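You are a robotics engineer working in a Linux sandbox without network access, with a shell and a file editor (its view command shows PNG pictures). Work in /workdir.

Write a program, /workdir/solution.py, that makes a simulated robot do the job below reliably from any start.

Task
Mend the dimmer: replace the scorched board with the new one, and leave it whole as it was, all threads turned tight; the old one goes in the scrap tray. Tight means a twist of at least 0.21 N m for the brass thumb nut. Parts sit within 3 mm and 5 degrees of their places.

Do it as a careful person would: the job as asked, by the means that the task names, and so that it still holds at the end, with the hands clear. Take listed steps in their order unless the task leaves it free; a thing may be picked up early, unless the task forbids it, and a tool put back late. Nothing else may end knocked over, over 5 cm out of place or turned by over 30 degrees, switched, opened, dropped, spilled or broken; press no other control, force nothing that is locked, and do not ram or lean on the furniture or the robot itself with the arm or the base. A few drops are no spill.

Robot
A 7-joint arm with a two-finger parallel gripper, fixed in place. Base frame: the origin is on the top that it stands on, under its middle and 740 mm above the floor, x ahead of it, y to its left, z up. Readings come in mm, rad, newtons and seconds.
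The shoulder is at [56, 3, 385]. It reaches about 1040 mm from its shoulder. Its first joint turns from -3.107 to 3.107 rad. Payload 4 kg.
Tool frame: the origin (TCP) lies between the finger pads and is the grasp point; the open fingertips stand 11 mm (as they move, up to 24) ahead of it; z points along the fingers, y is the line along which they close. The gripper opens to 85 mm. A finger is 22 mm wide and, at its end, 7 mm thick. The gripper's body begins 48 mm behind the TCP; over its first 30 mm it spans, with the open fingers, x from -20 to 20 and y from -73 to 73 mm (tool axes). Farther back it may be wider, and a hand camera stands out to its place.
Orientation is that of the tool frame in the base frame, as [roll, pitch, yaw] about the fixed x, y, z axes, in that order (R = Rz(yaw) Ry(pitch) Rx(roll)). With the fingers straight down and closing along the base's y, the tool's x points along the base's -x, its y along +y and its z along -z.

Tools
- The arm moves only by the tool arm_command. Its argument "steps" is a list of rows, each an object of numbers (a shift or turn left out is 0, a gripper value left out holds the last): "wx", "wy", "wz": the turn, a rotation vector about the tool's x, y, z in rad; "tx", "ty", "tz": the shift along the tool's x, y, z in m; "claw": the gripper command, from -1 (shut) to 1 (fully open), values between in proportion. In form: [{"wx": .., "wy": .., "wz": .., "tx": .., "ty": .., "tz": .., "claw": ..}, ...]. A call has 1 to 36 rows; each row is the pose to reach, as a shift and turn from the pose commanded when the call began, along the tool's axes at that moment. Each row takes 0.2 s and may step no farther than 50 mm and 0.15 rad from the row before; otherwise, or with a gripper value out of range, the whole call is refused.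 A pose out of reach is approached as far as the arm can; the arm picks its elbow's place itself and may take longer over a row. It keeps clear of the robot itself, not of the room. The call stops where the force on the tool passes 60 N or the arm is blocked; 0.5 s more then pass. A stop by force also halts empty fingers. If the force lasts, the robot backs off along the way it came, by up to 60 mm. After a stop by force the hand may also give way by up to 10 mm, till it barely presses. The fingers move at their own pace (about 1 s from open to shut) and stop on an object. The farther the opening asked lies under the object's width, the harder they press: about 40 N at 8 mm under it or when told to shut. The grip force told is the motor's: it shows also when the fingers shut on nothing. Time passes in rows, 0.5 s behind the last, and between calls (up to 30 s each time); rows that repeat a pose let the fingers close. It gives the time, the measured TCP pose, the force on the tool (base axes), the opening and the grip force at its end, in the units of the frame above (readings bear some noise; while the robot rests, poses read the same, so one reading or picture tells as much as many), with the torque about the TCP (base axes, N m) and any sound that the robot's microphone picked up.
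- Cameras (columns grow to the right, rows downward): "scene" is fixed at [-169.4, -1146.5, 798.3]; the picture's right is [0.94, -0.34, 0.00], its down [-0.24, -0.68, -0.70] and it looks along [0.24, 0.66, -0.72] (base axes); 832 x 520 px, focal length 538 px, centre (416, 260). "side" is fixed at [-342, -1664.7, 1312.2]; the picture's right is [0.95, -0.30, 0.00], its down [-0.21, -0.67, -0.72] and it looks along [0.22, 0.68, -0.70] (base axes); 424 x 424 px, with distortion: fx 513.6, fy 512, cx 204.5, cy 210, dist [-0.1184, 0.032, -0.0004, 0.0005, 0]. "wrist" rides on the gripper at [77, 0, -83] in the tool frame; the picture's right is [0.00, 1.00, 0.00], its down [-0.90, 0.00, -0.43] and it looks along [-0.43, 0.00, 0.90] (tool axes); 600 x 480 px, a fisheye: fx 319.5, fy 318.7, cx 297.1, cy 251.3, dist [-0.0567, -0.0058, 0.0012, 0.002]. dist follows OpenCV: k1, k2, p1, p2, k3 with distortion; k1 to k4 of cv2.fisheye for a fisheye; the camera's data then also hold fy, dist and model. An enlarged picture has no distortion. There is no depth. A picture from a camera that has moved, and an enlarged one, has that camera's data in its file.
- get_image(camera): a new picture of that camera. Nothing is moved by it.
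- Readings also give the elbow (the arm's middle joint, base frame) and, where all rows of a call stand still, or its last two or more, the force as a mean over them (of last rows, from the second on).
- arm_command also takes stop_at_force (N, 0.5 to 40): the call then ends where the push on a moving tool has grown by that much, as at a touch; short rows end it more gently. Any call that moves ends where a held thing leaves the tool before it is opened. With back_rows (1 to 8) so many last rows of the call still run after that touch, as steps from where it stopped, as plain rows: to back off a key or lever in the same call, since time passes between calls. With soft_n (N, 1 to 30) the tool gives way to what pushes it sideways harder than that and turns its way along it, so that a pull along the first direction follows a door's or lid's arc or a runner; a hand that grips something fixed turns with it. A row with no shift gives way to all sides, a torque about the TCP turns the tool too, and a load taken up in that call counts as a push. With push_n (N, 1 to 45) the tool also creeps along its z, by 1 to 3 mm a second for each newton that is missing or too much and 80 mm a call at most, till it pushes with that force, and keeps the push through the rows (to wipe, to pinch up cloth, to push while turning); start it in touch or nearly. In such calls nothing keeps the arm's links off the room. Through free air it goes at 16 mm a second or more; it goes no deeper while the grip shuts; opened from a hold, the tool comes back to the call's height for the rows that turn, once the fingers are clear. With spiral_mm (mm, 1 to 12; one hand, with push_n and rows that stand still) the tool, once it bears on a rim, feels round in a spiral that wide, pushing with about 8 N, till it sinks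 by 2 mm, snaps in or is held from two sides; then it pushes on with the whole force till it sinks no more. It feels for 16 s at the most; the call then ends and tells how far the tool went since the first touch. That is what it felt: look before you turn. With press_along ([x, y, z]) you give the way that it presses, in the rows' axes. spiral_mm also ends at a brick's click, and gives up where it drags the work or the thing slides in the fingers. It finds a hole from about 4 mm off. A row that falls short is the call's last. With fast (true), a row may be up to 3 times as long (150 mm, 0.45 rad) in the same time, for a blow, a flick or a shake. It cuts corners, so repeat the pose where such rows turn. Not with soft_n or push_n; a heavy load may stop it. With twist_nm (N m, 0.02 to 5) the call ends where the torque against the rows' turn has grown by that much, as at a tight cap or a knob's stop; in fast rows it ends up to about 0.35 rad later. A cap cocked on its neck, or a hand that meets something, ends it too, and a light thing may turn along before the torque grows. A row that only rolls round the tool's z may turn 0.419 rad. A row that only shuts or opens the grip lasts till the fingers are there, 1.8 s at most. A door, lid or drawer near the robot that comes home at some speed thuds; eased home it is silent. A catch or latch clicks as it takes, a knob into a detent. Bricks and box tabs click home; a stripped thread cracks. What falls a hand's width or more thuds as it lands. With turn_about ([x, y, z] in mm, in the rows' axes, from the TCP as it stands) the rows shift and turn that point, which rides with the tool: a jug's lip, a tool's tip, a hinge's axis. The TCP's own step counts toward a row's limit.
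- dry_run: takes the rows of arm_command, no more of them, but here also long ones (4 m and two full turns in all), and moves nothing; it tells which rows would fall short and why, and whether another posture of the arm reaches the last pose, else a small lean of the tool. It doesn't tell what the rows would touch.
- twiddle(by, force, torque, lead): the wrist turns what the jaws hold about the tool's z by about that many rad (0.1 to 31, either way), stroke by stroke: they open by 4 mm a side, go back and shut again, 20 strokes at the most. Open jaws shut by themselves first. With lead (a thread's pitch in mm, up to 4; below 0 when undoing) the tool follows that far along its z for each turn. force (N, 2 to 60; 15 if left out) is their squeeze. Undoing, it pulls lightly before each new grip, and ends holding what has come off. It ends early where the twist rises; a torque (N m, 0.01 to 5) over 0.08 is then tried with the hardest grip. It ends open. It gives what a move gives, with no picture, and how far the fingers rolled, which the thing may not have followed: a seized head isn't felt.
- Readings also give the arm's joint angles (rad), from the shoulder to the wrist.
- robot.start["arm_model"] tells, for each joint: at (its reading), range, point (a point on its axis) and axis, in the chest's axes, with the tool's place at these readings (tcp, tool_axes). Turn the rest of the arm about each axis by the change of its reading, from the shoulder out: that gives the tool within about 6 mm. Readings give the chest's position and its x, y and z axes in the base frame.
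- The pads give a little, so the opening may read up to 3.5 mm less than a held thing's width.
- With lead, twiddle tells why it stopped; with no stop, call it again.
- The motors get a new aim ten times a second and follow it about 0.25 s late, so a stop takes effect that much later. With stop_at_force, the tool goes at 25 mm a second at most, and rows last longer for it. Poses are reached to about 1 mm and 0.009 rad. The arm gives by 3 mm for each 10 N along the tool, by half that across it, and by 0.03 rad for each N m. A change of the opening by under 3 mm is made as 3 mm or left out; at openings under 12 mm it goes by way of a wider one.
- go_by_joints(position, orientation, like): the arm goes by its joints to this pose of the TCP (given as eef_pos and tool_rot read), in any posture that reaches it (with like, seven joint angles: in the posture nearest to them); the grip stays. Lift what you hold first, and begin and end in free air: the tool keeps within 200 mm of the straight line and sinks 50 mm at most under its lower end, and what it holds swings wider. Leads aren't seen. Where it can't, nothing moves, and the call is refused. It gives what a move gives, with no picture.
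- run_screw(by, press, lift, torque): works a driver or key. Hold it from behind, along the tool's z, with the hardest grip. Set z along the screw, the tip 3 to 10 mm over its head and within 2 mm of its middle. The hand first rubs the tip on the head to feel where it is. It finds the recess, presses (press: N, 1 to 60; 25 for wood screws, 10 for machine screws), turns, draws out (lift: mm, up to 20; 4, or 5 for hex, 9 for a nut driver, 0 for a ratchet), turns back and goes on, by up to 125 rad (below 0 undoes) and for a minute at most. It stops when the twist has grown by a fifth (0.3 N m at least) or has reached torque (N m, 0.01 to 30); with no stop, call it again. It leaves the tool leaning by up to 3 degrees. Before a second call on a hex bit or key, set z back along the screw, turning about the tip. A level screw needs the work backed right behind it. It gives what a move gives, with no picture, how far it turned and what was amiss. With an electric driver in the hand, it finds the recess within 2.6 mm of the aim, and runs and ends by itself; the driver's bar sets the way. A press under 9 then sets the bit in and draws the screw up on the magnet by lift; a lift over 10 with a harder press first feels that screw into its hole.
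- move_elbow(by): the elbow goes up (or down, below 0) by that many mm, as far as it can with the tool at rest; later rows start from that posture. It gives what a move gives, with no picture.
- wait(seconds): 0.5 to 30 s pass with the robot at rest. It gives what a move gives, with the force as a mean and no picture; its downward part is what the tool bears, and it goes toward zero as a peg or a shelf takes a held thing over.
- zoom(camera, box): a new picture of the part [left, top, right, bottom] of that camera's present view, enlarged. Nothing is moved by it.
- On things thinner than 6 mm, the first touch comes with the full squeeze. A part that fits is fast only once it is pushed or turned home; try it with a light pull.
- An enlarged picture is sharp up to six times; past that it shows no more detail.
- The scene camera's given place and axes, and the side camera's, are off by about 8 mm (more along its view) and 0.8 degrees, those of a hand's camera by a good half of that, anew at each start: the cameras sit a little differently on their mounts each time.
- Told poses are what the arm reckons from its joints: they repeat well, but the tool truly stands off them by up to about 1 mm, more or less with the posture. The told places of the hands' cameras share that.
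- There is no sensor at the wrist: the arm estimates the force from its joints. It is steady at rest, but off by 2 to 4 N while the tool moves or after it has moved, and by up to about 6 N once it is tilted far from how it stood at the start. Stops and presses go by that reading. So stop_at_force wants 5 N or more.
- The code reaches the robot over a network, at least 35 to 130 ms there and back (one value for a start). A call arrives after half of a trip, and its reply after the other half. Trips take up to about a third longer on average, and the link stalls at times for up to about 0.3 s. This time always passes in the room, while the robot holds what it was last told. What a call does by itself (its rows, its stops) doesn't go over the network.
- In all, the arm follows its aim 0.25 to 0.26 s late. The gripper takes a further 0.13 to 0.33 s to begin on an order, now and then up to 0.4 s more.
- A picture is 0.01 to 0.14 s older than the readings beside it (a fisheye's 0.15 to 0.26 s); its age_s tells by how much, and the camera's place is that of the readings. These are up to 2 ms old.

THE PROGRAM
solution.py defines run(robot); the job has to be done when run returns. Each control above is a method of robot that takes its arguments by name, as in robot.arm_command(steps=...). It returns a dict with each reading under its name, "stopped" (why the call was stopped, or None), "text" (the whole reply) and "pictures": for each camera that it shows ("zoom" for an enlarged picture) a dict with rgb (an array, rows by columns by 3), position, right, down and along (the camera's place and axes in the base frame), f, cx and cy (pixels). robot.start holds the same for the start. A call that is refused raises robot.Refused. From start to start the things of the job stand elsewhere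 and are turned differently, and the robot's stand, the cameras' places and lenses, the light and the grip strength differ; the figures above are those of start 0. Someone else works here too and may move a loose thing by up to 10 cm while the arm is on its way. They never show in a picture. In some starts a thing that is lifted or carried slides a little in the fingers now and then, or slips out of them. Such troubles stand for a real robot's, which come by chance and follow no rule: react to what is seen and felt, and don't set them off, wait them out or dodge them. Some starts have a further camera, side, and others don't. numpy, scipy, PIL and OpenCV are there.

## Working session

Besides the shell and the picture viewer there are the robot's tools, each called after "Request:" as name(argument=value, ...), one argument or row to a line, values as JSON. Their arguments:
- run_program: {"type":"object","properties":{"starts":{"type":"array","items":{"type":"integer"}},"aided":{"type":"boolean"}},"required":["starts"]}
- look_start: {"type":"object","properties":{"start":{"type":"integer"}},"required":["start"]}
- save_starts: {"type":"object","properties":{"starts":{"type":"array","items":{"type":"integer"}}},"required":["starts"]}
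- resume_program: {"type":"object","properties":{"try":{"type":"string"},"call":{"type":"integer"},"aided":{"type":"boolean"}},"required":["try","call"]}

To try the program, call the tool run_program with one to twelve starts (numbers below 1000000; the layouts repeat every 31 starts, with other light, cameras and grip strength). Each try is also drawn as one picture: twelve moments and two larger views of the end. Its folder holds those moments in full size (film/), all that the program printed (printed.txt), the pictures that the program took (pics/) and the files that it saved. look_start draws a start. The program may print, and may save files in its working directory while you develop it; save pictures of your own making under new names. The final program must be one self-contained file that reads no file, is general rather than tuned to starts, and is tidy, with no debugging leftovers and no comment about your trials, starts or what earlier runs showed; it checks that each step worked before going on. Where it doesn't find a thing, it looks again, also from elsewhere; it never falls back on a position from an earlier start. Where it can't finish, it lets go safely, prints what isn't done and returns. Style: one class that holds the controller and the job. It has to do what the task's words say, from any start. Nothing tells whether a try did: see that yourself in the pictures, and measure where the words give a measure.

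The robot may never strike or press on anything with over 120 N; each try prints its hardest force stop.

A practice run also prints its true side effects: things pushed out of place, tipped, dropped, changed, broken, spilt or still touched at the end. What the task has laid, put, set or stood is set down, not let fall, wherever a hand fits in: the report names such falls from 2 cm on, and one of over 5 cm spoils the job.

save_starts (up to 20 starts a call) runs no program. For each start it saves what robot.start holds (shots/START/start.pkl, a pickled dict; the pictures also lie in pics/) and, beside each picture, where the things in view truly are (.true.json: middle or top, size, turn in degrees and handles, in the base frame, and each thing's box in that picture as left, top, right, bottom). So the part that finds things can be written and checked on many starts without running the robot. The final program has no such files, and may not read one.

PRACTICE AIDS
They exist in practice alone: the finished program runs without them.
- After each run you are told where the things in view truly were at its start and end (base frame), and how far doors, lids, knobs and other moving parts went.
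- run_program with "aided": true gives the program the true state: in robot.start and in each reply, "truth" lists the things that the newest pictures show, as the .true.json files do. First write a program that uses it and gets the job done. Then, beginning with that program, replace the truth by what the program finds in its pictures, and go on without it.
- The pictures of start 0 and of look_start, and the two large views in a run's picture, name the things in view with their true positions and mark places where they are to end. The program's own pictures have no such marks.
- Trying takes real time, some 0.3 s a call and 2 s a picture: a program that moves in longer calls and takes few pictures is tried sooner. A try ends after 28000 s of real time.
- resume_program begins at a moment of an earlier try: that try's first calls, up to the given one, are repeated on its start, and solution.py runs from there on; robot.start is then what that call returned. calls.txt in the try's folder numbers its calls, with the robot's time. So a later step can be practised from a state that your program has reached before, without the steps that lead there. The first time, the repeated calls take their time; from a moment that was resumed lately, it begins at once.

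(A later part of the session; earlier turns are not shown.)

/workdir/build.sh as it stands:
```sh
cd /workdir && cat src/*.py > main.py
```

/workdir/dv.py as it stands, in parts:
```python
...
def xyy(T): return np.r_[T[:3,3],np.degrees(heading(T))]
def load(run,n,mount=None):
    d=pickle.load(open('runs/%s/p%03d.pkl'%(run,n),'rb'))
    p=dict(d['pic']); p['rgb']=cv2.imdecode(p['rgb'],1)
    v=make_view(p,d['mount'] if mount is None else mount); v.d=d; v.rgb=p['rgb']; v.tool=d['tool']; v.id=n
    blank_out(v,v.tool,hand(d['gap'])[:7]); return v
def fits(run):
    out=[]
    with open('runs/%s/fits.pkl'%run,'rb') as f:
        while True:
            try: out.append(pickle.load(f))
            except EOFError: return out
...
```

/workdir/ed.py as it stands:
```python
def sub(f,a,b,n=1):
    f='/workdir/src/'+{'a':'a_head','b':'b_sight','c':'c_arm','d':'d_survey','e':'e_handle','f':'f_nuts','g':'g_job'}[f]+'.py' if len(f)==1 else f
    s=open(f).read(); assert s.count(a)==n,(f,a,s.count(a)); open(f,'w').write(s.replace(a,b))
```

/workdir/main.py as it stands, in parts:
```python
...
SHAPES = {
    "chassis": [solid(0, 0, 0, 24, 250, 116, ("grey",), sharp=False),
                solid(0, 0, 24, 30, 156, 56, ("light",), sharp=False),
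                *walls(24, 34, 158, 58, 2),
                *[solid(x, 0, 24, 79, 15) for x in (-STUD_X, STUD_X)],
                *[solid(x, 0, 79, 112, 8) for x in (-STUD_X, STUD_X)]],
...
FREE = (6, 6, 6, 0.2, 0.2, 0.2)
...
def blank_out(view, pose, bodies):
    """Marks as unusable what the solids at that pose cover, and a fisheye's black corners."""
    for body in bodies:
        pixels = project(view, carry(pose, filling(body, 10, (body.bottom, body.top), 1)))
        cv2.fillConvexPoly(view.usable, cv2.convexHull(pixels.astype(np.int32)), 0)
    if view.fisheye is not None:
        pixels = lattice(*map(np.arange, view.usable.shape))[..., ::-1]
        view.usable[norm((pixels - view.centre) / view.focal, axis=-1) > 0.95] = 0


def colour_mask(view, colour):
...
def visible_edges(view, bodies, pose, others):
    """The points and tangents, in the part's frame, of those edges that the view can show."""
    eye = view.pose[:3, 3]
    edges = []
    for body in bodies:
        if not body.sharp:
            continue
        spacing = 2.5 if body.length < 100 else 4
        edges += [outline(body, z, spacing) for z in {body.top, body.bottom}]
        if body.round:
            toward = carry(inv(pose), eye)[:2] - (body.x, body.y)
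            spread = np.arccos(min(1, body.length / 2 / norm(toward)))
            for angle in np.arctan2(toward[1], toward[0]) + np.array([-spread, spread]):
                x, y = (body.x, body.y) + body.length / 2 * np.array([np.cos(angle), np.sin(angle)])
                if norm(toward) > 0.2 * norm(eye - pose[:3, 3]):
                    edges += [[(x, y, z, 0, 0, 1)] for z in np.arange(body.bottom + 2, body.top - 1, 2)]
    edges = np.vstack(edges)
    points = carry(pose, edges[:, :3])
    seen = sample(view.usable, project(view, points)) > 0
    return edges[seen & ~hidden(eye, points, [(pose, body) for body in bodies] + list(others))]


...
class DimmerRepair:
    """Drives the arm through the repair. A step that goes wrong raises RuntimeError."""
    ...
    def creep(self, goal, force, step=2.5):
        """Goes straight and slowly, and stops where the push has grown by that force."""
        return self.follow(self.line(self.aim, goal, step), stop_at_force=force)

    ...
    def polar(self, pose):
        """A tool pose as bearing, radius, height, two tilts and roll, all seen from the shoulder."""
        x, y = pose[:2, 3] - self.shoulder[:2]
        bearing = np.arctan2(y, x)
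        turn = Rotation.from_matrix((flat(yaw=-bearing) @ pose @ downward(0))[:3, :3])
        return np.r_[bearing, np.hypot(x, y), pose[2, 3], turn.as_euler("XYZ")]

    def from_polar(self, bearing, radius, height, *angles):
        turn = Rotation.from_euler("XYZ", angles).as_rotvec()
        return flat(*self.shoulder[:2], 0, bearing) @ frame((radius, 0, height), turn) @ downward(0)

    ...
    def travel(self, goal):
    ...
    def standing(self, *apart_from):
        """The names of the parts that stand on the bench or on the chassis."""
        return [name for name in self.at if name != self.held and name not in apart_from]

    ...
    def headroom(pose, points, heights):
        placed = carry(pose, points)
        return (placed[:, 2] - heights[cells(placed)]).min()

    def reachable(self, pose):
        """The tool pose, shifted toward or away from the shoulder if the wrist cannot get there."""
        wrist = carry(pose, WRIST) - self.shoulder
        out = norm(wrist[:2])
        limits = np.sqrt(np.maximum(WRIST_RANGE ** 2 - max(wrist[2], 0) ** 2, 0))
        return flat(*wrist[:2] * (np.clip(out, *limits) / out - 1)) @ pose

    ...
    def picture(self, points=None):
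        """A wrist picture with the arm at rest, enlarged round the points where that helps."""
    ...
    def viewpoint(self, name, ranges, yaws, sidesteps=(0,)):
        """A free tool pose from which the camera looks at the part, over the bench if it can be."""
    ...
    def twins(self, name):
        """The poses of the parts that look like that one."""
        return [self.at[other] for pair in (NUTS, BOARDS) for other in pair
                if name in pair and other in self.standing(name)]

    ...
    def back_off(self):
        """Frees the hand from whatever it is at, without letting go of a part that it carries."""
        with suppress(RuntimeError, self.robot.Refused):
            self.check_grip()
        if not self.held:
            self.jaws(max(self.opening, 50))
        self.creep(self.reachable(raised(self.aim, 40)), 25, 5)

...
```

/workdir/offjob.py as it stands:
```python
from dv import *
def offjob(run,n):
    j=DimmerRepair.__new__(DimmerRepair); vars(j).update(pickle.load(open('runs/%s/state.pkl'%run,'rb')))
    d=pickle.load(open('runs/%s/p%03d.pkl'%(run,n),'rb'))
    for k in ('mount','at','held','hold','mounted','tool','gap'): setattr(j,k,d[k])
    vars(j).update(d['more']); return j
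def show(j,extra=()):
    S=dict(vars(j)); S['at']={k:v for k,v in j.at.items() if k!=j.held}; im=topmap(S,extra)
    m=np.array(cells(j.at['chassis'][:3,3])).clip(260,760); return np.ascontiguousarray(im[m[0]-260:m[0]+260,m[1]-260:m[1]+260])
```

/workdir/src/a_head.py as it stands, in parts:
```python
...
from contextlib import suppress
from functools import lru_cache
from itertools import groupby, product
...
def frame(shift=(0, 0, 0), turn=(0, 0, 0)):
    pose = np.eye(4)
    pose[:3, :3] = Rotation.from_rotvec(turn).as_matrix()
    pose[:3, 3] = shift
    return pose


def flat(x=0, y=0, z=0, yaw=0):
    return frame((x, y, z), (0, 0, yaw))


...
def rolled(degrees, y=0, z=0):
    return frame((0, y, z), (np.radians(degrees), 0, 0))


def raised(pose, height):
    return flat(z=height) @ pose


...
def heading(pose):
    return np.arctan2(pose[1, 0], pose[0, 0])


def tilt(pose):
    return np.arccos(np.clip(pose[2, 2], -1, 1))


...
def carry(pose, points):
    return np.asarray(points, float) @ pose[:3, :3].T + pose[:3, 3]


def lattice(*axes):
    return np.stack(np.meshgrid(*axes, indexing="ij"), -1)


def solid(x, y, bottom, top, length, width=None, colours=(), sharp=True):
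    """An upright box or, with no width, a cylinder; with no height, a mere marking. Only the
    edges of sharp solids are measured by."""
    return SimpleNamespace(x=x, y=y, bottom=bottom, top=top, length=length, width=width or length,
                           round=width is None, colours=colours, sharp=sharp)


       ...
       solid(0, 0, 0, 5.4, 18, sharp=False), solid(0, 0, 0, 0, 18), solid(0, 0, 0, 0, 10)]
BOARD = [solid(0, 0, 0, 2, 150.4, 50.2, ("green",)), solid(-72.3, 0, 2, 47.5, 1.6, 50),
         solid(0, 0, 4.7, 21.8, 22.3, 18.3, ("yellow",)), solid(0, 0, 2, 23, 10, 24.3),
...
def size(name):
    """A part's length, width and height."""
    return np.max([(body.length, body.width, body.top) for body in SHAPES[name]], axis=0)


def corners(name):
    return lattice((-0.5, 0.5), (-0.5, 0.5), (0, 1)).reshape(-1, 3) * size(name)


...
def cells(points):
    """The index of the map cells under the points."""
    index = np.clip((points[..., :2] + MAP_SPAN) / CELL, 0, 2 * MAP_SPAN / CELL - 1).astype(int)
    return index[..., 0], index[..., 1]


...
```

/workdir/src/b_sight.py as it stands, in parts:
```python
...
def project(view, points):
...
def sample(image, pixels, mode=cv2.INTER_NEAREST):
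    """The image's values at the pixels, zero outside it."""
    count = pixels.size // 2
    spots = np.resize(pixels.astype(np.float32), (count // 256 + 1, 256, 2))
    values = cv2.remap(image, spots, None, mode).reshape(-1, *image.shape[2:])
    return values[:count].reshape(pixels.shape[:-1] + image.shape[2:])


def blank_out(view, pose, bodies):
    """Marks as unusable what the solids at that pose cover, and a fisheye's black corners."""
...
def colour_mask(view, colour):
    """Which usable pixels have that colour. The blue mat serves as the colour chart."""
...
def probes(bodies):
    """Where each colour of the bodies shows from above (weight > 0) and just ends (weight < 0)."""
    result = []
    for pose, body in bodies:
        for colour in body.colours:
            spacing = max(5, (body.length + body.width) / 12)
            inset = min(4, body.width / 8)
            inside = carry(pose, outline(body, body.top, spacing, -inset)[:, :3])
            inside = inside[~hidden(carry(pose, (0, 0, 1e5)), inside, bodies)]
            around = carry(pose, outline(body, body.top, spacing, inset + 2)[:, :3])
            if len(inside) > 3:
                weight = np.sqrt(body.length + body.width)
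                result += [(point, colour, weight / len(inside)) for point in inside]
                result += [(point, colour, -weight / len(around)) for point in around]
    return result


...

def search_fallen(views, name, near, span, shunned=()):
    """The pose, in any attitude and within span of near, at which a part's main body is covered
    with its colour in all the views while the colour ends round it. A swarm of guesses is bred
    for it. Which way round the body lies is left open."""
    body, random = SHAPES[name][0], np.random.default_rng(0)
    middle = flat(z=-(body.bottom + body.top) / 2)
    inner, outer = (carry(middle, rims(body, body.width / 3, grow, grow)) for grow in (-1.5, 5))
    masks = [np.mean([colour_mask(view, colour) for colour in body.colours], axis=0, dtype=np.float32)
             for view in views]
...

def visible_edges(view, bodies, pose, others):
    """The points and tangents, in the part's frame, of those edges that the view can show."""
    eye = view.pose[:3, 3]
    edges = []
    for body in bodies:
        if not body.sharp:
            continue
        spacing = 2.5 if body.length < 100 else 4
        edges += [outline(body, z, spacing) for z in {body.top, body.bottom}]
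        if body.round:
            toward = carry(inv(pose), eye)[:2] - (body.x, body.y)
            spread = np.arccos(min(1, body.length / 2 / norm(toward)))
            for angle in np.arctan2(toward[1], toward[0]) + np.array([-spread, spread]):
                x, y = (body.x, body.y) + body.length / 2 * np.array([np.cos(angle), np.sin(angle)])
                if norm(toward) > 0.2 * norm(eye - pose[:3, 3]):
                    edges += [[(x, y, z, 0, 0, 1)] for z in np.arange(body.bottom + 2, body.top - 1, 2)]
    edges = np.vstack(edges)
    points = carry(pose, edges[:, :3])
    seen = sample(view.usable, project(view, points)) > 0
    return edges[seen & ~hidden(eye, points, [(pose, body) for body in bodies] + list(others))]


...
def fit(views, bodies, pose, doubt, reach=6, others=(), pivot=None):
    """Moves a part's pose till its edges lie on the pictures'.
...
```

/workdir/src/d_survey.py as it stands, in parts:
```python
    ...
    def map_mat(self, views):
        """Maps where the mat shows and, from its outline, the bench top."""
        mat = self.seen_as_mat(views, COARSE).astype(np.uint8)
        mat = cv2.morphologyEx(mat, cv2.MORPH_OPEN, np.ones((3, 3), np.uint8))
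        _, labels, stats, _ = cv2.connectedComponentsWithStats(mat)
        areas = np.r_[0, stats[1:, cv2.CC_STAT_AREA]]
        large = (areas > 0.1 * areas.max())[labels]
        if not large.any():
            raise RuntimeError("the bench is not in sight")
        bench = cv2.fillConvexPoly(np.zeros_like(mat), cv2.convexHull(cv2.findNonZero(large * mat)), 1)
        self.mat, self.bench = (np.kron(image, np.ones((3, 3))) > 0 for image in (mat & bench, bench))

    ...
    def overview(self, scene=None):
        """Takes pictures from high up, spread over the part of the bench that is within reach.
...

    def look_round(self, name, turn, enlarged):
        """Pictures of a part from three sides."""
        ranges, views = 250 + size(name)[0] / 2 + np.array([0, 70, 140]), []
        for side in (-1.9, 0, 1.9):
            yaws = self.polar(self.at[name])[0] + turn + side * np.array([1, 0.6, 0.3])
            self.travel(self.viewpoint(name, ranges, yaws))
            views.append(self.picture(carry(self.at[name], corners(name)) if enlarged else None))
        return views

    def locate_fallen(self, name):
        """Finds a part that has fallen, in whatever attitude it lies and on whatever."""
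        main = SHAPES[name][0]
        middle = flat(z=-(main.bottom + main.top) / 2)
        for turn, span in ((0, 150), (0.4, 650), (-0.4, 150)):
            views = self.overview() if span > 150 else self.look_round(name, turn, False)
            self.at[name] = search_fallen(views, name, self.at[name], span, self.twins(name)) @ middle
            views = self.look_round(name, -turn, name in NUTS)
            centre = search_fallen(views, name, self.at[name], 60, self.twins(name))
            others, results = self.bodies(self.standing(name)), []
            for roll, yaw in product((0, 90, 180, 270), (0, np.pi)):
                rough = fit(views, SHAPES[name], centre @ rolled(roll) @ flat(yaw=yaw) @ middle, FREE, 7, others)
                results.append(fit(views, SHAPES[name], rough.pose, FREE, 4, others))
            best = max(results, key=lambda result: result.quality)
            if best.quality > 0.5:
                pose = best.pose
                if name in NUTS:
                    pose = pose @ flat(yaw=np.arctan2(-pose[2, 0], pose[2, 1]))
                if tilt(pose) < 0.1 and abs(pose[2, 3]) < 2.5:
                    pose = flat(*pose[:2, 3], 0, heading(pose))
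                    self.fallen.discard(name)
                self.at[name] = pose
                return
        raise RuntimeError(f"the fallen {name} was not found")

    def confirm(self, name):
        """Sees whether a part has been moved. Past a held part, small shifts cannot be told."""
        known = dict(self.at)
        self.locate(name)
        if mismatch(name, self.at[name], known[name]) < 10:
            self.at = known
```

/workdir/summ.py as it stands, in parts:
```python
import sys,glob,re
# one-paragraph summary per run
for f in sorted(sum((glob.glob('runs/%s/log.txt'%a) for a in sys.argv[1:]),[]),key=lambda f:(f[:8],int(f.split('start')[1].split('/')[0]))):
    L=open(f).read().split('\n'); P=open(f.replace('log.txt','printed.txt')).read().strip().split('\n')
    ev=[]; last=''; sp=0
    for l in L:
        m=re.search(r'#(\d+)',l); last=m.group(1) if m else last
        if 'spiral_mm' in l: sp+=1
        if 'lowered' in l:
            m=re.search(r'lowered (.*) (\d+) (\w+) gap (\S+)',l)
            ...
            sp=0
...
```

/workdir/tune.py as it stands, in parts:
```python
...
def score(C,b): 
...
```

View /workdir/v/a.png

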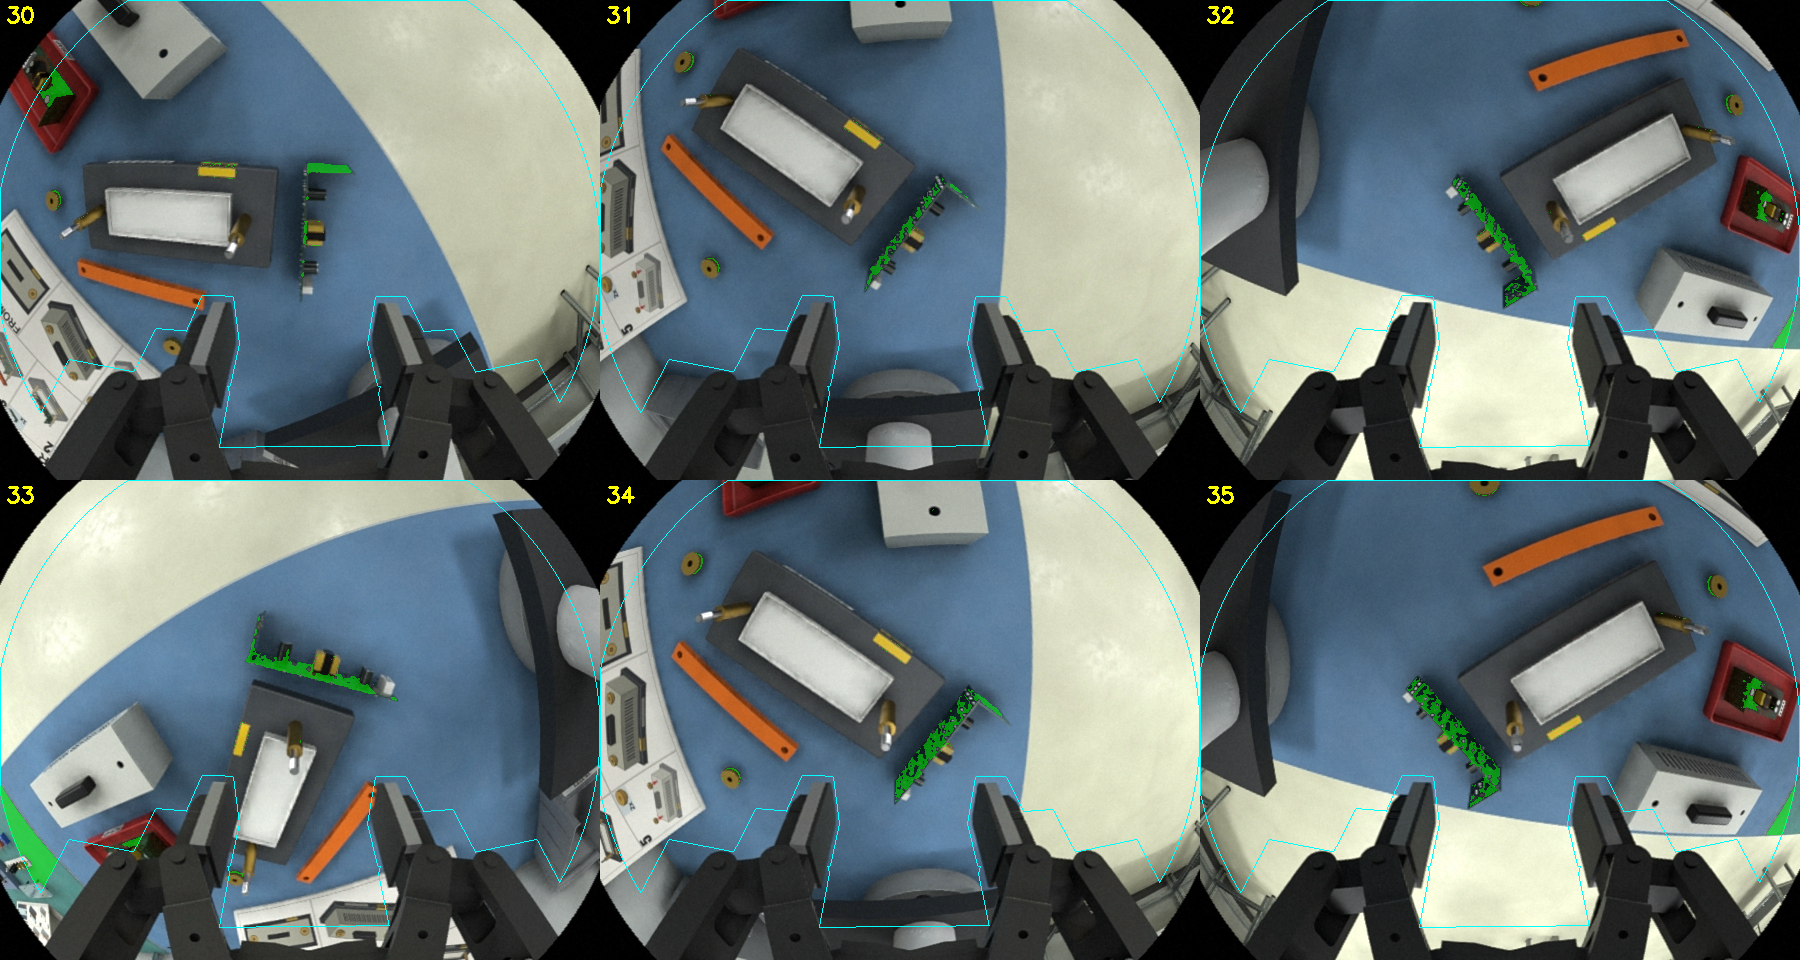

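```bash
cd /workdir && python - <<'E'
from ed import sub
s=open('src/b_sight.py').read()
a=s.index('def search_fallen'); b=s.index('def visible_edges')
new='''def facets(body):
    """Points all over a solid, taken as a box, and their outward normals scaled by their areas."""
    half = np.array([body.length, body.width, body.top - body.bottom]) / 2
    half[:2] *= 0.89 if body.round else 1
    counts = np.clip(np.sqrt(half), 2, 9).astype(int)
    points, normals = [], []
    for axis, side in product(range(3), (-1, 1)):
        axes = [(np.arange(count) + 0.5) * 2 / count - 1 for count in counts]
        axes[axis] = [side]
        face = lattice(*axes).reshape(-1, 3)
        points += list(face * half + (body.x, body.y, body.bottom + half[2]))
        normals += [side * np.eye(3)[axis] * half.prod() / half[axis] / len(face)] * len(face)
    return np.array(points), np.array(normals)


def search_fallen(views, name, places):
    """The pose, in any attitude and near one of the places, in which a part covers as much of its
    colours and as little of the mat as it can. A swarm of guesses is bred for it."""
    bodies, random = [body for body in SHAPES[name] if body.colours], np.random.default_rng(0)

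    def evidence(view, body, points):
        return sample(colour_mask(view, body.colours[0]) - 1.0 * colour_mask(view, "mat"),
                      project(view, points))

    votes = sum(evidence(view, bodies[0], places) for view in views)
    places = random.choice(places[votes >= 0.7 * votes.max()], 4000)
    turns = Rotation.from_euler("xyz", random.uniform(-1, 1, places.shape) * (np.pi, 0.4, np.pi))
    middle = np.array([0, 0, bodies[0].bottom + bodies[0].top]) / 2
    length, width = bodies[0].length, bodies[0].width
    strides = np.r_[np.sqrt([length, width, width]), 14 / width, 10 / length, 10 / length]
    for scatter in np.geomspace(1, 0.1, 14):
        scores, axes = np.zeros(len(places)), turns.inv().as_matrix()
        for body, view in product(bodies, views):
            points, normals = facets(body)
            points = (points - middle) @ axes + places[:, None]
            toward = view.pose[:3, 3] - places
            shown = np.maximum(turns.inv().apply(toward) @ normals.T, 0) / norm(toward, axis=1)[:, None]
            scores += (shown * np.where(points[..., 2] < 0, -2, evidence(view, body, points))).sum(1)
        best = np.argsort(-scores)[:60]
        parents = np.tile(best, 15)
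        steps = scatter * strides * random.normal(size=(len(parents), 6))
        steps[:len(best)] = 0
        places = places[parents] + turns[parents].apply(steps[:, :3])
        turns = turns[parents] * Rotation.from_rotvec(steps[:, 3:])
    return frame(places[0], turns[0].as_rotvec())


'''
open('src/b_sight.py','w').write(s[:a]+new+s[b:])
sub('a','solid(-72.3, 0, 2, 47.5, 1.6, 50),','solid(-72.3, 0, 2, 47.5, 1.6, 50, ("green",)),')
sub('b','''    for pose, body in bodies:
        for colour in body.colours:
''','''    for pose, body in bodies:
        for colour in body.colours if body.length > 4 else ():
''')
E
sh build.sh; cat > t_f.py <<'E'
from offjob import *
import time
def case(run,ids,name,true,span=150,show=False):
    j=offjob(run,ids[0]); V=[load(run,i) for i in ids]
    for v,p in product(V,j.twins(name)): blank_out(v,p,SHAPES[name])
    near=j.at[name] if span>60 else flat(*true[:2],0)
    P=lattice(*[np.arange(-span,span,6)+c for c in near[:2,3]],np.arange(3,130,8)).reshape(-1,3)
    P=P[j.bench[cells(P)]&(j.ground[cells(P)]<1)]
    t=time.time(); c=search_fallen(V,name,P); t1=time.time()-t
    main=SHAPES[name][0]; middle=flat(z=-(main.bottom+main.top)/2); others=j.bodies(j.standing(name)); R=[]
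    for roll,yaw in product((0,90,180,270),(0,np.pi)):
        r=fit(V,SHAPES[name],c@rolled(roll)@flat(yaw=yaw)@middle,FREE,7,others); R.append(fit(V,SHAPES[name],r.pose,FREE,4,others))
    b=max(R,key=lambda r:r.quality); m=carry(b.pose,(0,0,size(name)[2]/2))
    print(run,ids,name,'swarm %.1fs'%t1,xyy(c).round(),'tilt %.0f'%np.degrees(tilt(c)),'| fit',np.array([r.quality for r in R]),m.round(1),'yaw %.0f tilt %.0f'%(np.degrees(heading(b.pose)),np.degrees(tilt(b.pose))),'true',true,flush=True)
    return V,b
if __name__=='__main__':
    case('033_start26',[30,31,32],'new board',(332,-44,25,141,90))
    case('033_start26',[33,34,35],'new board',(332,-44,25,141,90))
    case('033_start26',list(range(36,45)),'new board',(332,-44,25,141,90),650)
    case('033_start26',[4,5,6],'first nut',(513,-40,15,-30,90))
    case('033_start26',[7,8,9],'first nut',(513,-40,15,-30,90))
    case('032_start26',[4,5,6],'first nut',(589,220,8,0,0))
    case('032_start26',[7,8,9],'first nut',(589,220,8,0,0))
    case('032_start26',[17,18,19],'bar',(387,250,6,40,180))
E
python t_f.py
```

```text
033_start26 [30, 31, 32] new board swarm 4.7s [347. -29.  26. 140.] tilt 89 | fit [0.75 0.58 0.4  0.39 0.49 0.51 0.29 0.32] [332.2 -45.1  25.4] yaw 141 tilt 91 true (332, -44, 25, 141, 90)
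033_start26 [33, 34, 35] new board swarm 3.3s [347. -29.  29. 140.] tilt 93 | fit [0.74 0.49 0.4  0.35 0.45 0.46 0.46 0.44] [331.9 -45.7  24.7] yaw 141 tilt 89 true (332, -44, 25, 141, 90)
033_start26 [36, 37, 38, 39, 40, 41, 42, 43, 44] new board swarm 8.2s [1051.  101.   62.  -91.] tilt 141 | fit [0.06 0.04 0.03 0.03 0.04 0.04 0.1  0.09] [1021.9  101.5   55.6] yaw -93 tilt 133 true (332, -44, 25, 141, 90)
033_start26 [4, 5, 6] first nut swarm 0.9s [ 453.    6.    8. -136.] tilt 10 | fit [0 0 0 0 0 0 0 0] [452.8   6.5   5.2] yaw -136 tilt 10 true (513, -40, 15, -30, 90)
033_start26 [7, 8, 9] first nut swarm 0.6s [512. -44.  14. -30.] tilt 97 | fit [0.91 0.9  0.49 0.47 0.61 0.63 0.4  0.45] [513.7 -41.6  14.4] yaw -30 tilt 90 true (513, -40, 15, -30, 90)
032_start26 [4, 5, 6] first nut swarm 0.8s [590. 218.  11. -23.] tilt 23 | fit [0.86 0.86 0.32 0.36 0.52 0.52 0.46 0.45] [589.9 218.5   7.2] yaw -24 tilt 2 true (589, 220, 8, 0, 0)
032_start26 [7, 8, 9] first nut swarm 0.6s [590. 219.  15.  24.] tilt 178 | fit [0.67 0.67 0.27 0.28 0.97 0.97 0.26 0.25] [590.3 218.7   8. ] yaw -156 tilt 0 true (589, 220, 8, 0, 0)
032_start26 [17, 18, 19] bar swarm 1.5s [ 387.  249.   11. -140.] tilt 3 | fit [0.88 0.88 0.59 0.57 0.88 0.88 0.52 0.43] [387.9 249.6   4.1] yaw 40 tilt 4 true (387, 250, 6, 40, 180)
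```

```bash
cd /workdir && python - <<'E'
from ed import sub
sub('b','''def search_fallen(views, name, places):
    """The pose, in any attitude and near one of the places, in which a part covers as much of its
    colours and as little of the mat as it can. A swarm of guesses is bred for it."""''','''def search_fallen(views, name, places, heights):
    """The pose, in any attitude, near one of the places and above the heights, in which a part
    covers the most of its colours and the least of the mat. A swarm of guesses is bred for it."""''')
sub('b','''            scores += (shown * np.where(points[..., 2] < 0, -2, evidence(view, body, points))).sum(1)
''','''            sunk = points[..., 2] < heights[cells(points)] - 2
            scores += (shown * np.where(sunk, -2, evidence(view, body, points))).sum(1)
''')
sub('b','''    middle = np.array([0, 0, bodies[0].bottom + bodies[0].top]) / 2
''','')
sub('b','(points - middle) @ axes','(points - middle(name)) @ axes')
sub('b','''    return frame(places[0], turns[0].as_rotvec())
''','''    return frame(places[0], turns[0].as_rotvec()) @ flat(*-middle(name))
''')
sub('a','''def corners(name):''','''def middle(name):
    """The middle of a part's main solid."""
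    return np.array([0, 0, SHAPES[name][0].bottom + SHAPES[name][0].top]) / 2


def corners(name):''')
s=open('src/d_survey.py').read()
a=s.index('    def locate_fallen'); b=s.index('    def confirm')
new='''    def fit_fallen(self, name, views, rough):
        """The part's pose, trying every way round that its main solid may lie; None if none fits."""
        others, results = self.bodies(self.standing(name)), []
        for roll, yaw in product((0, 90, 180, 270), (0, np.pi)):
            pose = rough @ flat(*middle(name)) @ rolled(roll) @ flat(*-middle(name), yaw)
            pose = fit(views, SHAPES[name], pose, FREE, 7, others).pose
            results.append(fit(views, SHAPES[name], pose, FREE, 4, others))
        best = max(results, key=lambda result: result.quality)
        return best.pose if best.quality > 0.55 else None

    def spot_fallen(self, name, views, span):
        """Looks for a fallen part within span of where it was last known, passing over whatever
        only has its colour. Returns its pose or None."""
        heights, axis = self.heights(name, shrink=24), np.arange(-span, span, 6)
        places = lattice(axis, axis, np.arange(3, 130, 8)).reshape(-1, 3) + self.at[name][:3, 3] * (1, 1, 0)
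        places = places[self.bench[cells(places)] & (places[:, 2] > heights[cells(places)])
                        & (norm(places - self.shoulder, axis=1) < 1000)]
        shunned = self.twins(name)
        for _ in range(4):
            for view, pose in product(views, shunned):
                blank_out(view, pose, SHAPES[name])
            shunned = [search_fallen(views, name, places, heights)]
            pose = self.fit_fallen(name, views, shunned[0])
            if pose is not None:
                return pose
        return None

    def locate_fallen(self, name):
        """Finds a part that has fallen, in whatever attitude it lies and on whatever."""
        for turn, span in ((0.3, 150), (0, 650), (-0.3, 150)):
            views = self.overview() if span > 150 else self.look_round(name, turn, False)
            pose = self.spot_fallen(name, views, span)
            if pose is not None:
                self.at[name] = pose
                pose = self.fit_fallen(name, self.look_round(name, -turn, name in NUTS), pose)
            if pose is not None:
                if name in NUTS:
                    pose = pose @ flat(yaw=np.arctan2(-pose[2, 0], pose[2, 1]))
                if tilt(pose) < 0.12 and abs(pose[2, 3]) < 3:
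                    pose = flat(*pose[:2, 3], 0, heading(pose))
                    self.fallen.discard(name)
                self.at[name] = pose
                return
        raise RuntimeError(f"the fallen {name} was not found")

'''
open('src/d_survey.py','w').write(s[:a]+new+s[b:])
sub('b','''        view.usable[norm((pixels - view.centre) / view.focal, axis=-1) > 0.95] = 0
''','''        view.usable[norm((pixels - view.centre) / view.focal, axis=-1) > 0.95] = 0
    view.masks = {}
''')
sub('g','''        self.creep(self.reachable(raised(self.aim, 40)), 25, 5)''','''        if self.aim[2, 3] < 300:
            self.creep(self.reachable(raised(self.aim, 40)), 25, 5)''')
E
grep -n 'middle' src/*.py
```

```text
src/a_head.py:134:    axes = [middle + np.linspace(-0.5, 0.5, int(size / spacing) + 2) * max(size + 2 * grow, 0)
src/a_head.py:135:            for middle, size in ((body.x, body.length), (body.y, body.width))]
src/a_head.py:308:def middle(name):
src/a_head.py:309:    """The middle of a part's main solid."""
src/b_sight.py:151:            points = (points - middle(name)) @ axes + places[:, None]
src/b_sight.py:162:    return frame(places[0], turns[0].as_rotvec()) @ flat(*-middle(name))
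src/c_arm.py:207:            middle = np.clip((pixels.min(0) + pixels.max(0)) / 2, 50, limits - 50)
src/c_arm.py:209:            low, high = np.maximum(middle - half, 0), np.minimum(middle + half, limits)
src/d_survey.py:38:        middle = self.polar(self.bench_middle())[0]
src/d_survey.py:39:        stations = [self.from_polar(middle + side / radius, radius, 460, 0, -lean, 0) @ flat(*-CAMERA)
src/d_survey.py:56:    def bench_middle(self):
src/d_survey.py:87:        middle = self.bench_middle()
src/d_survey.py:88:        self.at = {"bench": flat(), "tray": middle, "new board": middle}
src/d_survey.py:89:        self.place_dimmer(middle)
src/d_survey.py:212:            pose = rough @ flat(*middle(name)) @ rolled(roll) @ flat(*-middle(name), yaw)
```

```bash
cd /workdir && python - <<'E'
from ed import sub
sub('a','def middle(name):','def core(name):')
sub('b','middle(name)','core(name)',2)
sub('d','middle(name)','core(name)',2)
sub('c','''        roll_limit = np.interp(np.pi - tilt(pose), (0.75, 0.85, 1.03, 1.05), (2.45, 1.6, 1.6, -9))
        return (beyond < 0.01 + slack and abs(self.polar(pose)[5]) < roll_limit + slack / 20
                and self.headroom(pose, points, heights) > 1 - slack)
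''','''        slant, (*_, inward, roll) = np.pi - tilt(pose), self.polar(pose)
        roll_limit = np.interp(slant, (0.75, 0.85), (2.45, 1.6))
        excess = max(abs(roll) - roll_limit, slant - 1.1, min(slant - 0.75, -0.4 - inward))
        return (beyond < 0.01 + slack and excess < slack / 20
                and self.headroom(pose, points, heights) > 1 - slack)
''')
E
sh build.sh; cat > t_f.py <<'E'
from offjob import *
import time,main
def case(run,ids,name,true,span=150,near=None):
    j=offjob(run,ids[0]); V=[load(run,i) for i in ids]; j.held=None
    if near is not None: j.at[name]=flat(*near)
    t=time.time(); n=[0]; f0=main.DimmerRepair.fit_fallen
    def ff(name,views,rough): n[0]+=1; return f0(j,name,views,rough)
    j.fit_fallen=ff
    p=j.spot_fallen(name,V,span); t1=time.time()-t
    print(run,ids,name,'%.1fs'%t1,'rounds',n,None if p is None else (carry(p,(0,0,size(name)[2]/2)).round(1),'yaw %.0f tilt %.0f'%(np.degrees(heading(p)),np.degrees(tilt(p)))),'true',true,flush=True)
    return V,p
if __name__=='__main__':
    case('033_start26',[30,31,32],'new board',(332,-44,25,141,90))
    case('033_start26',list(range(36,45)),'new board',(332,-44,25,141,90),650)
    case('033_start26',list(range(36,45)),'first nut',(602,226,8,0,0),650,(400,0,0))
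    case('033_start26',list(range(36,45)),'bar',(421,208,6,40,0),650,(400,0,0))
    case('033_start26',list(range(36,45)),'cover',(675,-43,48,0,0),650,(400,0,0))
    case('033_start26',list(range(36,45)),'old board',(747,119,28,3,0),650,(400,0,0))
    case('033_start26',[4,5,6],'first nut',(513,-40,15,-30,90))
    case('032_start26',[4,5,6],'first nut',(589,220,8,0,0))
    case('032_start26',[17,18,19],'bar',(387,250,6,40,180))
E
python t_f.py; python - <<'E'
from offjob import *
j=offjob('033_start26',30)
print(j.polar(j.from_polar(0.3,500,100,0,-0.5,0)), carry(j.from_polar(0,500,100,0,-0.5,0),(0,0,100)))
E
python summ.py '029_start17' '030_start24' 2>&1 | cut -c1-200 | tail -20; grep -n 'not between' runs/029_start17/log.txt runs/030_start24/log.txt runs/031_start28/log.txt | head
```

```text
033_start26 [30, 31, 32] new board 19.5s rounds [1] (array([332.2, -45.1,  25.4]), 'yaw 141 tilt 91') true (332, -44, 25, 141, 90)
033_start26 [36, 37, 38, 39, 40, 41, 42, 43, 44] new board 215.7s rounds [4] (array([332.1, -45.2,  25.3]), 'yaw 141 tilt 89') true (332, -44, 25, 141, 90)
033_start26 [36, 37, 38, 39, 40, 41, 42, 43, 44] first nut 66.5s rounds [4] None true (602, 226, 8, 0, 0)
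033_start26 [36, 37, 38, 39, 40, 41, 42, 43, 44] bar 18.5s rounds [1] (array([422.3, 207.1,   4.8]), 'yaw 40 tilt 5') true (421, 208, 6, 40, 0)
033_start26 [36, 37, 38, 39, 40, 41, 42, 43, 44] cover 123.6s rounds [4] (array([675.7, -53.2,  30.9]), 'yaw -180 tilt 169') true (675, -43, 48, 0, 0)
033_start26 [36, 37, 38, 39, 40, 41, 42, 43, 44] old board 92.2s rounds [3] (array([748.4, 117.8,  28. ]), 'yaw 3 tilt 1') true (747, 119, 28, 3, 0)
033_start26 [4, 5, 6] first nut 7.1s rounds [2] (array([513.7, -41.9,  14.1]), 'yaw -30 tilt 89') true (513, -40, 15, -30, 90)
032_start26 [4, 5, 6] first nut 3.6s rounds [1] (array([589.9, 218.4,   7.2]), 'yaw -63 tilt 2') true (589, 220, 8, 0, 0)
032_start26 [17, 18, 19] bar 6.9s rounds [1] (array([387.9, 249.6,   4.1]), 'yaw 40 tilt 4') true (387, 250, 6, 40, 180)
[  0.3 500.  100.   -0.   -0.5  -0. ] [607.94   0.1   12.24]
029_start17 FAILED Not done: put the cover in; put the first nut in;  | [the new board does not show where it should @263] boa:0.2 bar:0.2 [the cover is not between the fingers @383] [the cover does n
030_start24 FAILED Not done: put the bar in; put the cover in; put th | [the first nut is not between the fingers @100] boa:-0.2 [the bar is not between the fingers @387] [the bar was not found @451] 
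runs/029_start17/log.txt:608:[ 498] !! locate raised the cover is not between the fingers
runs/029_start17/log.txt:609:[ 498] !! set_down raised the cover is not between the fingers
runs/029_start17/log.txt:610:[ 498] !! put_on raised the cover is not between the fingers
runs/030_start24/log.txt:140:[ 160] !! set_down raised the first nut is not between the fingers
runs/030_start24/log.txt:141:[ 160] !! take_off raised the first nut is not between the fingers
runs/030_start24/log.txt:623:[ 511] !! locate raised the bar is not between the fingers
runs/030_start24/log.txt:624:[ 511] !! set_down raised the bar is not between the fingers
runs/030_start24/log.txt:625:[ 511] !! put_on raised the bar is not between the fingers
runs/031_start28/log.txt:798:[ 898] !! locate raised the second nut is not between the fingers
runs/031_start28/log.txt:799:[ 898] !! set_down raised the second nut is not between the fingers
```

```bash
cd /workdir && python - <<'E'
from ed import sub
sub('b','''def search_fallen(views, name, places, heights):
    """The pose, in any attitude, near one of the places and above the heights, in which a part
    covers the most of its colours and the least of the mat. A swarm of guesses is bred for it."""''','''def search_fallen(views, name, places, heights, mat):
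    """The pose, in any attitude, near one of the places and above the heights, in which a part
    covers the most of its colours, and the least of the mat's, where the mat has been mapped. A
    swarm of guesses is bred for it."""''')
sub('b','''        return sample(colour_mask(view, body.colours[0]) - 1.0 * colour_mask(view, "mat"),
                      project(view, points))
''','''        eye = view.pose[:3, 3]
        behind = eye + (points - eye) * eye[2] / np.maximum(eye[2] - points[..., 2:], 1)
        image = colour_mask(view, body.colours[0]).astype(np.float32) - colour_mask(view, "mat")
        return np.minimum(sample(image, project(view, points)), mat[cells(behind)])
''')
sub('d','search_fallen(views, name, places, heights)','search_fallen(views, name, places, heights, self.mat)')
s=open('t_f.py').read()
s=s.replace("def ff(name,views,rough): n[0]+=1; return f0(j,name,views,rough)","def ff(name,views,rough): n[0]+=1; print('   cand',carry(rough,core(name)).round(),'%.0f'%np.degrees(tilt(rough)),'%.0fs'%(time.time()-t)); return f0(j,name,views,rough)")
open('t_f.py','w').write(s)
E
sh build.sh; python t_f.py
```

```text
   cand [346. -29.  26.] 91 4s
033_start26 [30, 31, 32] new board 12.1s rounds [1] (array([332.2, -45.1,  25.4]), 'yaw 141 tilt 91') true (332, -44, 25, 141, 90)
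   cand [1048.   99.   67.] 139 10s
   cand [1037.  255.   99.] 139 47s
   cand [1045.  -41.   56.] 137 81s
   cand [344. -28.  23.] 89 113s
033_start26 [36, 37, 38, 39, 40, 41, 42, 43, 44] new board 130.8s rounds [4] (array([332.1, -45.3,  25.2]), 'yaw 141 tilt 89') true (332, -44, 25, 141, 90)
   cand [603. 225.   9.] 11 2s
033_start26 [36, 37, 38, 39, 40, 41, 42, 43, 44] first nut 12.6s rounds [1] (array([603.1, 226. ,   7.2]), 'yaw -175 tilt 3') true (602, 226, 8, 0, 0)
   cand [419. 206.   7.] 163 4s
033_start26 [36, 37, 38, 39, 40, 41, 42, 43, 44] bar 19.1s rounds [1] (array([422.3, 207.1,   4.8]), 'yaw 40 tilt 5') true (421, 208, 6, 40, 0)
   cand [676. -46.  44.] 13 13s
033_start26 [36, 37, 38, 39, 40, 41, 42, 43, 44] cover 31.0s rounds [1] (array([676.4, -45.2,  22.7]), 'yaw -180 tilt 180') true (675, -43, 48, 0, 0)
   cand [1054.  113.   55.] 138 10s
   cand [1058.  -38.   43.] 40 46s
   cand [751. 118.   6.] 5 90s
033_start26 [36, 37, 38, 39, 40, 41, 42, 43, 44] old board 111.9s rounds [3] (array([748.4, 117.8,  28. ]), 'yaw 3 tilt 1') true (747, 119, 28, 3, 0)
   cand [459.   3.  25.] 125 1s
   cand [513. -43.  15.] 96 4s
033_start26 [4, 5, 6] first nut 7.2s rounds [2] (array([513.7, -41.9,  14.1]), 'yaw -30 tilt 89') true (513, -40, 15, -30, 90)
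   cand [591. 218.  12.] 153 1s
032_start26 [4, 5, 6] first nut 4.0s rounds [1] (array([589.9, 218.5,   7.2]), 'yaw 104 tilt 1') true (589, 220, 8, 0, 0)
   cand [386. 248.   9.] 178 1s
032_start26 [17, 18, 19] bar 7.4s rounds [1] (array([387.9, 249.6,   4.1]), 'yaw -140 tilt 4') true (387, 250, 6, 40, 180)
```

```bash
cd /workdir && python - <<'E'
from ed import sub
s=open('src/b_sight.py').read()
a=s.index('def search_fallen'); b=s.index('def visible_edges')
new='''def swarm(score, places, body):
    """Breeds guesses at the pose of a solid that lies near one of the places in any attitude;
    returns the pose, about the solid's middle, that scores best."""
    random = np.random.default_rng(0)
    places = random.choice(places, 4000)
    turns = Rotation.from_euler("xyz", random.uniform(-1, 1, places.shape) * (np.pi, 0.4, np.pi))
    sizes = np.array([body.length, body.width, body.width])
    strides = np.r_[np.sqrt(sizes), 12 / sizes[[1, 0, 0]]]
    for scatter in np.geomspace(1, 0.1, 14):
        parents = np.tile(np.argsort(-score(places, turns))[:60], 15)
        steps = scatter * strides * random.normal(size=(len(parents), 6))
        steps[:60] = 0
        places = places[parents] + turns[parents].apply(steps[:, :3])
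        turns = turns[parents] * Rotation.from_rotvec(steps[:, 3:])
    return frame(places[0], turns[0].as_rotvec())


'''
open('src/b_sight.py','w').write(s[:a]+new+s[b:])
s=open('src/d_survey.py').read()
a=s.index('    def look_round'); b=s.index('    def locate_fallen'); c=s.index('    def confirm')
conf=s[c:]
new='''    # ---------------------------------------------------------------------------- fallen parts

    def look_round(self, name, turn, enlarged):
        """Pictures of a part from three sides."""
        ranges, views = 250 + size(name)[0] / 2 + np.array([0, 70, 140]), []
        for side in (-1.9, 0, 1.9):
            yaws = self.polar(self.at[name])[0] + turn + side * np.array([1, 0.6, 0.3])
            self.travel(self.viewpoint(name, ranges, yaws))
            views.append(self.picture(carry(self.at[name], corners(name)) if enlarged else None))
        return views

    def tint(self, view, body, points):
        """1 where a point shows the solid's colour in front of the mat, -1 where it shows the mat."""
        eye = view.pose[:3, 3]
        behind = eye + (points - eye) * eye[2] / np.maximum(eye[2] - points[..., 2:], 1)
        image = colour_mask(view, body.colours[0]).astype(np.float32) - colour_mask(view, "mat")
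        return np.minimum(sample(image, project(view, points)), self.mat[cells(behind)])

    def coverage(self, name, views, places, turns):
        """For each guess at a part's place and turn, its tint summed over its silhouettes."""
        scores, heights = np.zeros(len(places)), self.heights(name, shrink=24)
        for body in (body for body in SHAPES[name] if body.colours):
            points, normals = facets(body)
            points = (points - core(name)) @ turns.inv().as_matrix() + places[:, None]
            sunk = points[..., 2] < heights[cells(points)] - 3
            for view in views:
                toward = turns.inv().apply(view.pose[:3, 3] - places)
                areas = np.maximum(toward @ normals.T, 0) / norm(toward, axis=1, keepdims=True)
                scores += (areas * np.where(sunk, -2, self.tint(view, body, points))).sum(1)
        return scores

    def fit_fallen(self, name, views, rough):
        """The part's pose, trying every way round that its main solid may lie; None if none fits."""
        others, results = self.bodies(self.standing(name)), []
        for roll, yaw in product((0, 90, 180, 270), (0, np.pi)):
            pose = rough @ flat(*core(name)) @ rolled(roll) @ flat(*-core(name), yaw)
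            pose = fit(views, SHAPES[name], pose, FREE, 7, others).pose
            results.append(fit(views, SHAPES[name], pose, FREE, 4, others))
        centres = np.array([result.pose @ flat(*core(name)) for result in results])
        scores = self.coverage(name, views, centres[:, :3, 3], Rotation.from_matrix(centres[:, :3, :3]))
        best = results[np.argmax(scores / max(scores.max(), 1) + [result.quality for result in results])]
        return best.pose if best.quality > 0.55 else None

    def spot_fallen(self, name, views, span):
        """Looks for a fallen part within span of where it was last known, passing over whatever
        only has its colour. Returns its pose or None."""
        body, axis = SHAPES[name][0], np.arange(-span, span, 6)
        places = lattice(*self.at[name][:2, 3:] + axis, np.arange(3, 130, 8)).reshape(-1, 3)
        places = places[places[:, 2] > self.heights(name, shrink=24)[cells(places)]]
        shunned = self.twins(name)
        for _ in range(4):
            for view, pose in product(views, shunned):
                blank_out(view, pose, SHAPES[name])
            votes = sum(self.tint(view, body, places) for view in views)
            likely = places[votes >= min(0.7 * votes.max(), votes.max())]
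            shunned = [swarm(partial(self.coverage, name, views), likely, body) @ flat(*-core(name))]
            pose = self.fit_fallen(name, views, shunned[0])
            if pose is not None:
                return pose
        return None

'''
open('src/d_survey.py','w').write(s[:a]+conf+'\n'+new+s[b:c])
sub('a','from functools import lru_cache','from functools import lru_cache, partial')
sub('d','''        _, labels, stats, _ = cv2''','''        mat = np.pad(mat[1:-1, 1:-1], 1)
        _, labels, stats, _ = cv2''')
s=open('t_f.py').read()
s=s.replace("j.held=None\n","j.held=None; j.mat[-6:]=False\n")
open('t_f.py','w').write(s)
E
sh build.sh; python t_f.py; sed -n '608,700p' runs/029_start17/log.txt | grep -v miss | grep -E 'fit|search' | cut -c1-150 | head -12;  sed -n '623,700p' runs/030_start24/log.txt | grep -E 'fit|search' | cut -c1-150 | head -12
```

```text
   cand [346. -29.  23.] 88 3s
033_start26 [30, 31, 32] new board 14.4s rounds [1] (array([332.2, -45.1,  25.5]), 'yaw 141 tilt 91') true (332, -44, 25, 141, 90)
   cand [345. -28.  25.] 90 10s
033_start26 [36, 37, 38, 39, 40, 41, 42, 43, 44] new board 29.3s rounds [1] (array([332.1, -45.2,  25.3]), 'yaw 141 tilt 89') true (332, -44, 25, 141, 90)
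   cand [603. 226.  10.] 167 3s
033_start26 [36, 37, 38, 39, 40, 41, 42, 43, 44] first nut 12.9s rounds [1] (array([603.1, 226. ,   7.2]), 'yaw -179 tilt 3') true (602, 226, 8, 0, 0)
   cand [421. 207.   7.] 14 5s
033_start26 [36, 37, 38, 39, 40, 41, 42, 43, 44] bar 20.0s rounds [1] (array([422.3, 207.1,   4.8]), 'yaw -140 tilt 5') true (421, 208, 6, 40, 0)
   cand [676. -46.  46.] 13 11s
033_start26 [36, 37, 38, 39, 40, 41, 42, 43, 44] cover 31.7s rounds [1] (array([675.5, -48.6,  53.9]), 'yaw -180 tilt 10') true (675, -43, 48, 0, 0)
   cand [751. 117.   6.] 6 10s
033_start26 [36, 37, 38, 39, 40, 41, 42, 43, 44] old board 32.3s rounds [1] (array([748.4, 117.8,  28. ]), 'yaw 3 tilt 1') true (747, 119, 28, 3, 0)
   cand [458.   2.  24.] 121 1s
   cand [513. -43.  15.] 99 5s
033_start26 [4, 5, 6] first nut 7.8s rounds [2] (array([513.7, -41.8,  14.1]), 'yaw 150 tilt 90') true (513, -40, 15, -30, 90)
   cand [590. 219.  12.] 165 1s
032_start26 [4, 5, 6] first nut 4.3s rounds [1] (array([589.9, 218.5,   7.2]), 'yaw 67 tilt 2') true (589, 220, 8, 0, 0)
   cand [386. 248.   9.] 4 1s
032_start26 [17, 18, 19] bar 7.0s rounds [1] (array([387.9, 249.6,   4.1]), 'yaw -140 tilt 4') true (387, 250, 6, 40, 180)
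[ 503]  fit p085 chassis  q 0.75 n 235 [428.49  -2.84   0.     0.51] change [-0.05 -0.33  0.    0.    0.    0.02]
[ 506]  fit p086 cover  q 0.23 n 182 [631.85  -0.36  -0.    92.11] change [-8.89  7.77 -0.   -0.    0.   -1.5 ]
[ 507]  search [87] 4 140 score 0.40 [603.04   0.     0.    93.61] was [639.04   9.     0.    93.61] 0.2s
[ 509]  fit p088 cover  q 0.32 n 228 [602.91  -1.37   0.    92.13] change [-1.36  0.21  0.    0.   -0.   -1.49]
[ 511]  fit p089 cover  q 0.45 n 182 [604.06  -0.82   0.    92.14] change [-0.89 -0.97  0.    0.   -0.   -1.47]
[ 512]  search [90] 4 140 score 0.41 [603.04   0.     0.    90.61] was [603.04   0.     0.    93.61] 0.2s
[ 514]  fit p091 cover  q 0.46 n 182 [604.07  -0.83   0.    92.15] change [-0.89 -0.98  0.   -0.   -0.   -1.47]
[ 518]  fit p092 cover  q 0.17 n 138 [605.52   2.4    0.    92.08] change [ 3.17 -1.57  0.   -0.   -0.   -0.07]
[ 523]  fit p093 chassis  q 0.71 n 236 [428.46  -2.71   0.     0.51] change [-0.03  0.13  0.   -0.    0.    0.  ]
[ 526]  fit p094 cover  q 0.50 n 182 [603.81  -1.     0.    92.14] change [-0.17  0.26  0.    0.   -0.   -0.  ]
[ 527]  search [95] 4 140 score 0.41 [604.07  -0.83   0.    92.15] was [604.07  -0.83   0.    92.15] 0.3s
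[ 529]  fit p096 cover  q 0.50 n 182 [603.81  -0.97   0.    92.15] change [-0.13  0.27  0.   -0.   -0.    0.  ]
[ 516]  fit p083 chassis  q 0.66 n 363 [485.05 171.61   0.   -15.01] change [-0.11 -0.06  0.   -0.    0.   -0.02]
[ 517]  search [84] 18 140 score 0.71 [485.17 171.65   0.   -14.99] was [485.17 171.65   0.   -14.99] 0.2s
[ 519]  fit p085 chassis  q 0.67 n 363 [485.06 171.61   0.   -15.  ] change [-0.1  -0.06  0.   -0.    0.   -0.02]
[ 522]  fit p086 bar  q 0.31 n 146 [298.64 313.4   -0.     0.66] change [ 1.22 -1.6  -0.   -0.    0.    0.78]
[ 523]  search [87] 3 140 score 0.48 [315.42 327.01   0.    -0.12] was [297.42 315.01   0.    -0.12] 0.1s
[ 524]  fit p088 bar  q 0.17 n 192 [314.01 324.99  -0.     0.65] change [-1.41 -2.02 -0.    0.   -0.    0.77]
[ 527]  fit p089 bar  q 0.27 n 146 [306.76 324.43   0.     0.66] change [-8.65 -2.6   0.    0.    0.    0.78]
[ 528]  search [90] 3 140 score 0.49 [303.42 327.01   0.    -0.12] was [315.42 327.01   0.    -0.12] 0.1s
[ 529]  fit p091 bar  q 0.23 n 146 [297.25 324.39   0.     0.63] change [-6.17 -2.63  0.    0.   -0.    0.74]
[ 531]  fit p092 bar  q 0.33 n 198 [297.13 325.23   0.     0.67] change [-6.29 -1.79  0.    0.    0.    0.78]
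[ 533]  search [93] 3 140 score 0.49 [297.42 327.01   0.    -0.12] was [303.42 327.01   0.    -0.12] 0.2s
[ 534]  fit p094 bar  q 0.33 n 198 [297.03 325.2    0.     0.67] change [-6.39 -1.82  0.    0.    0.    0.79]
```

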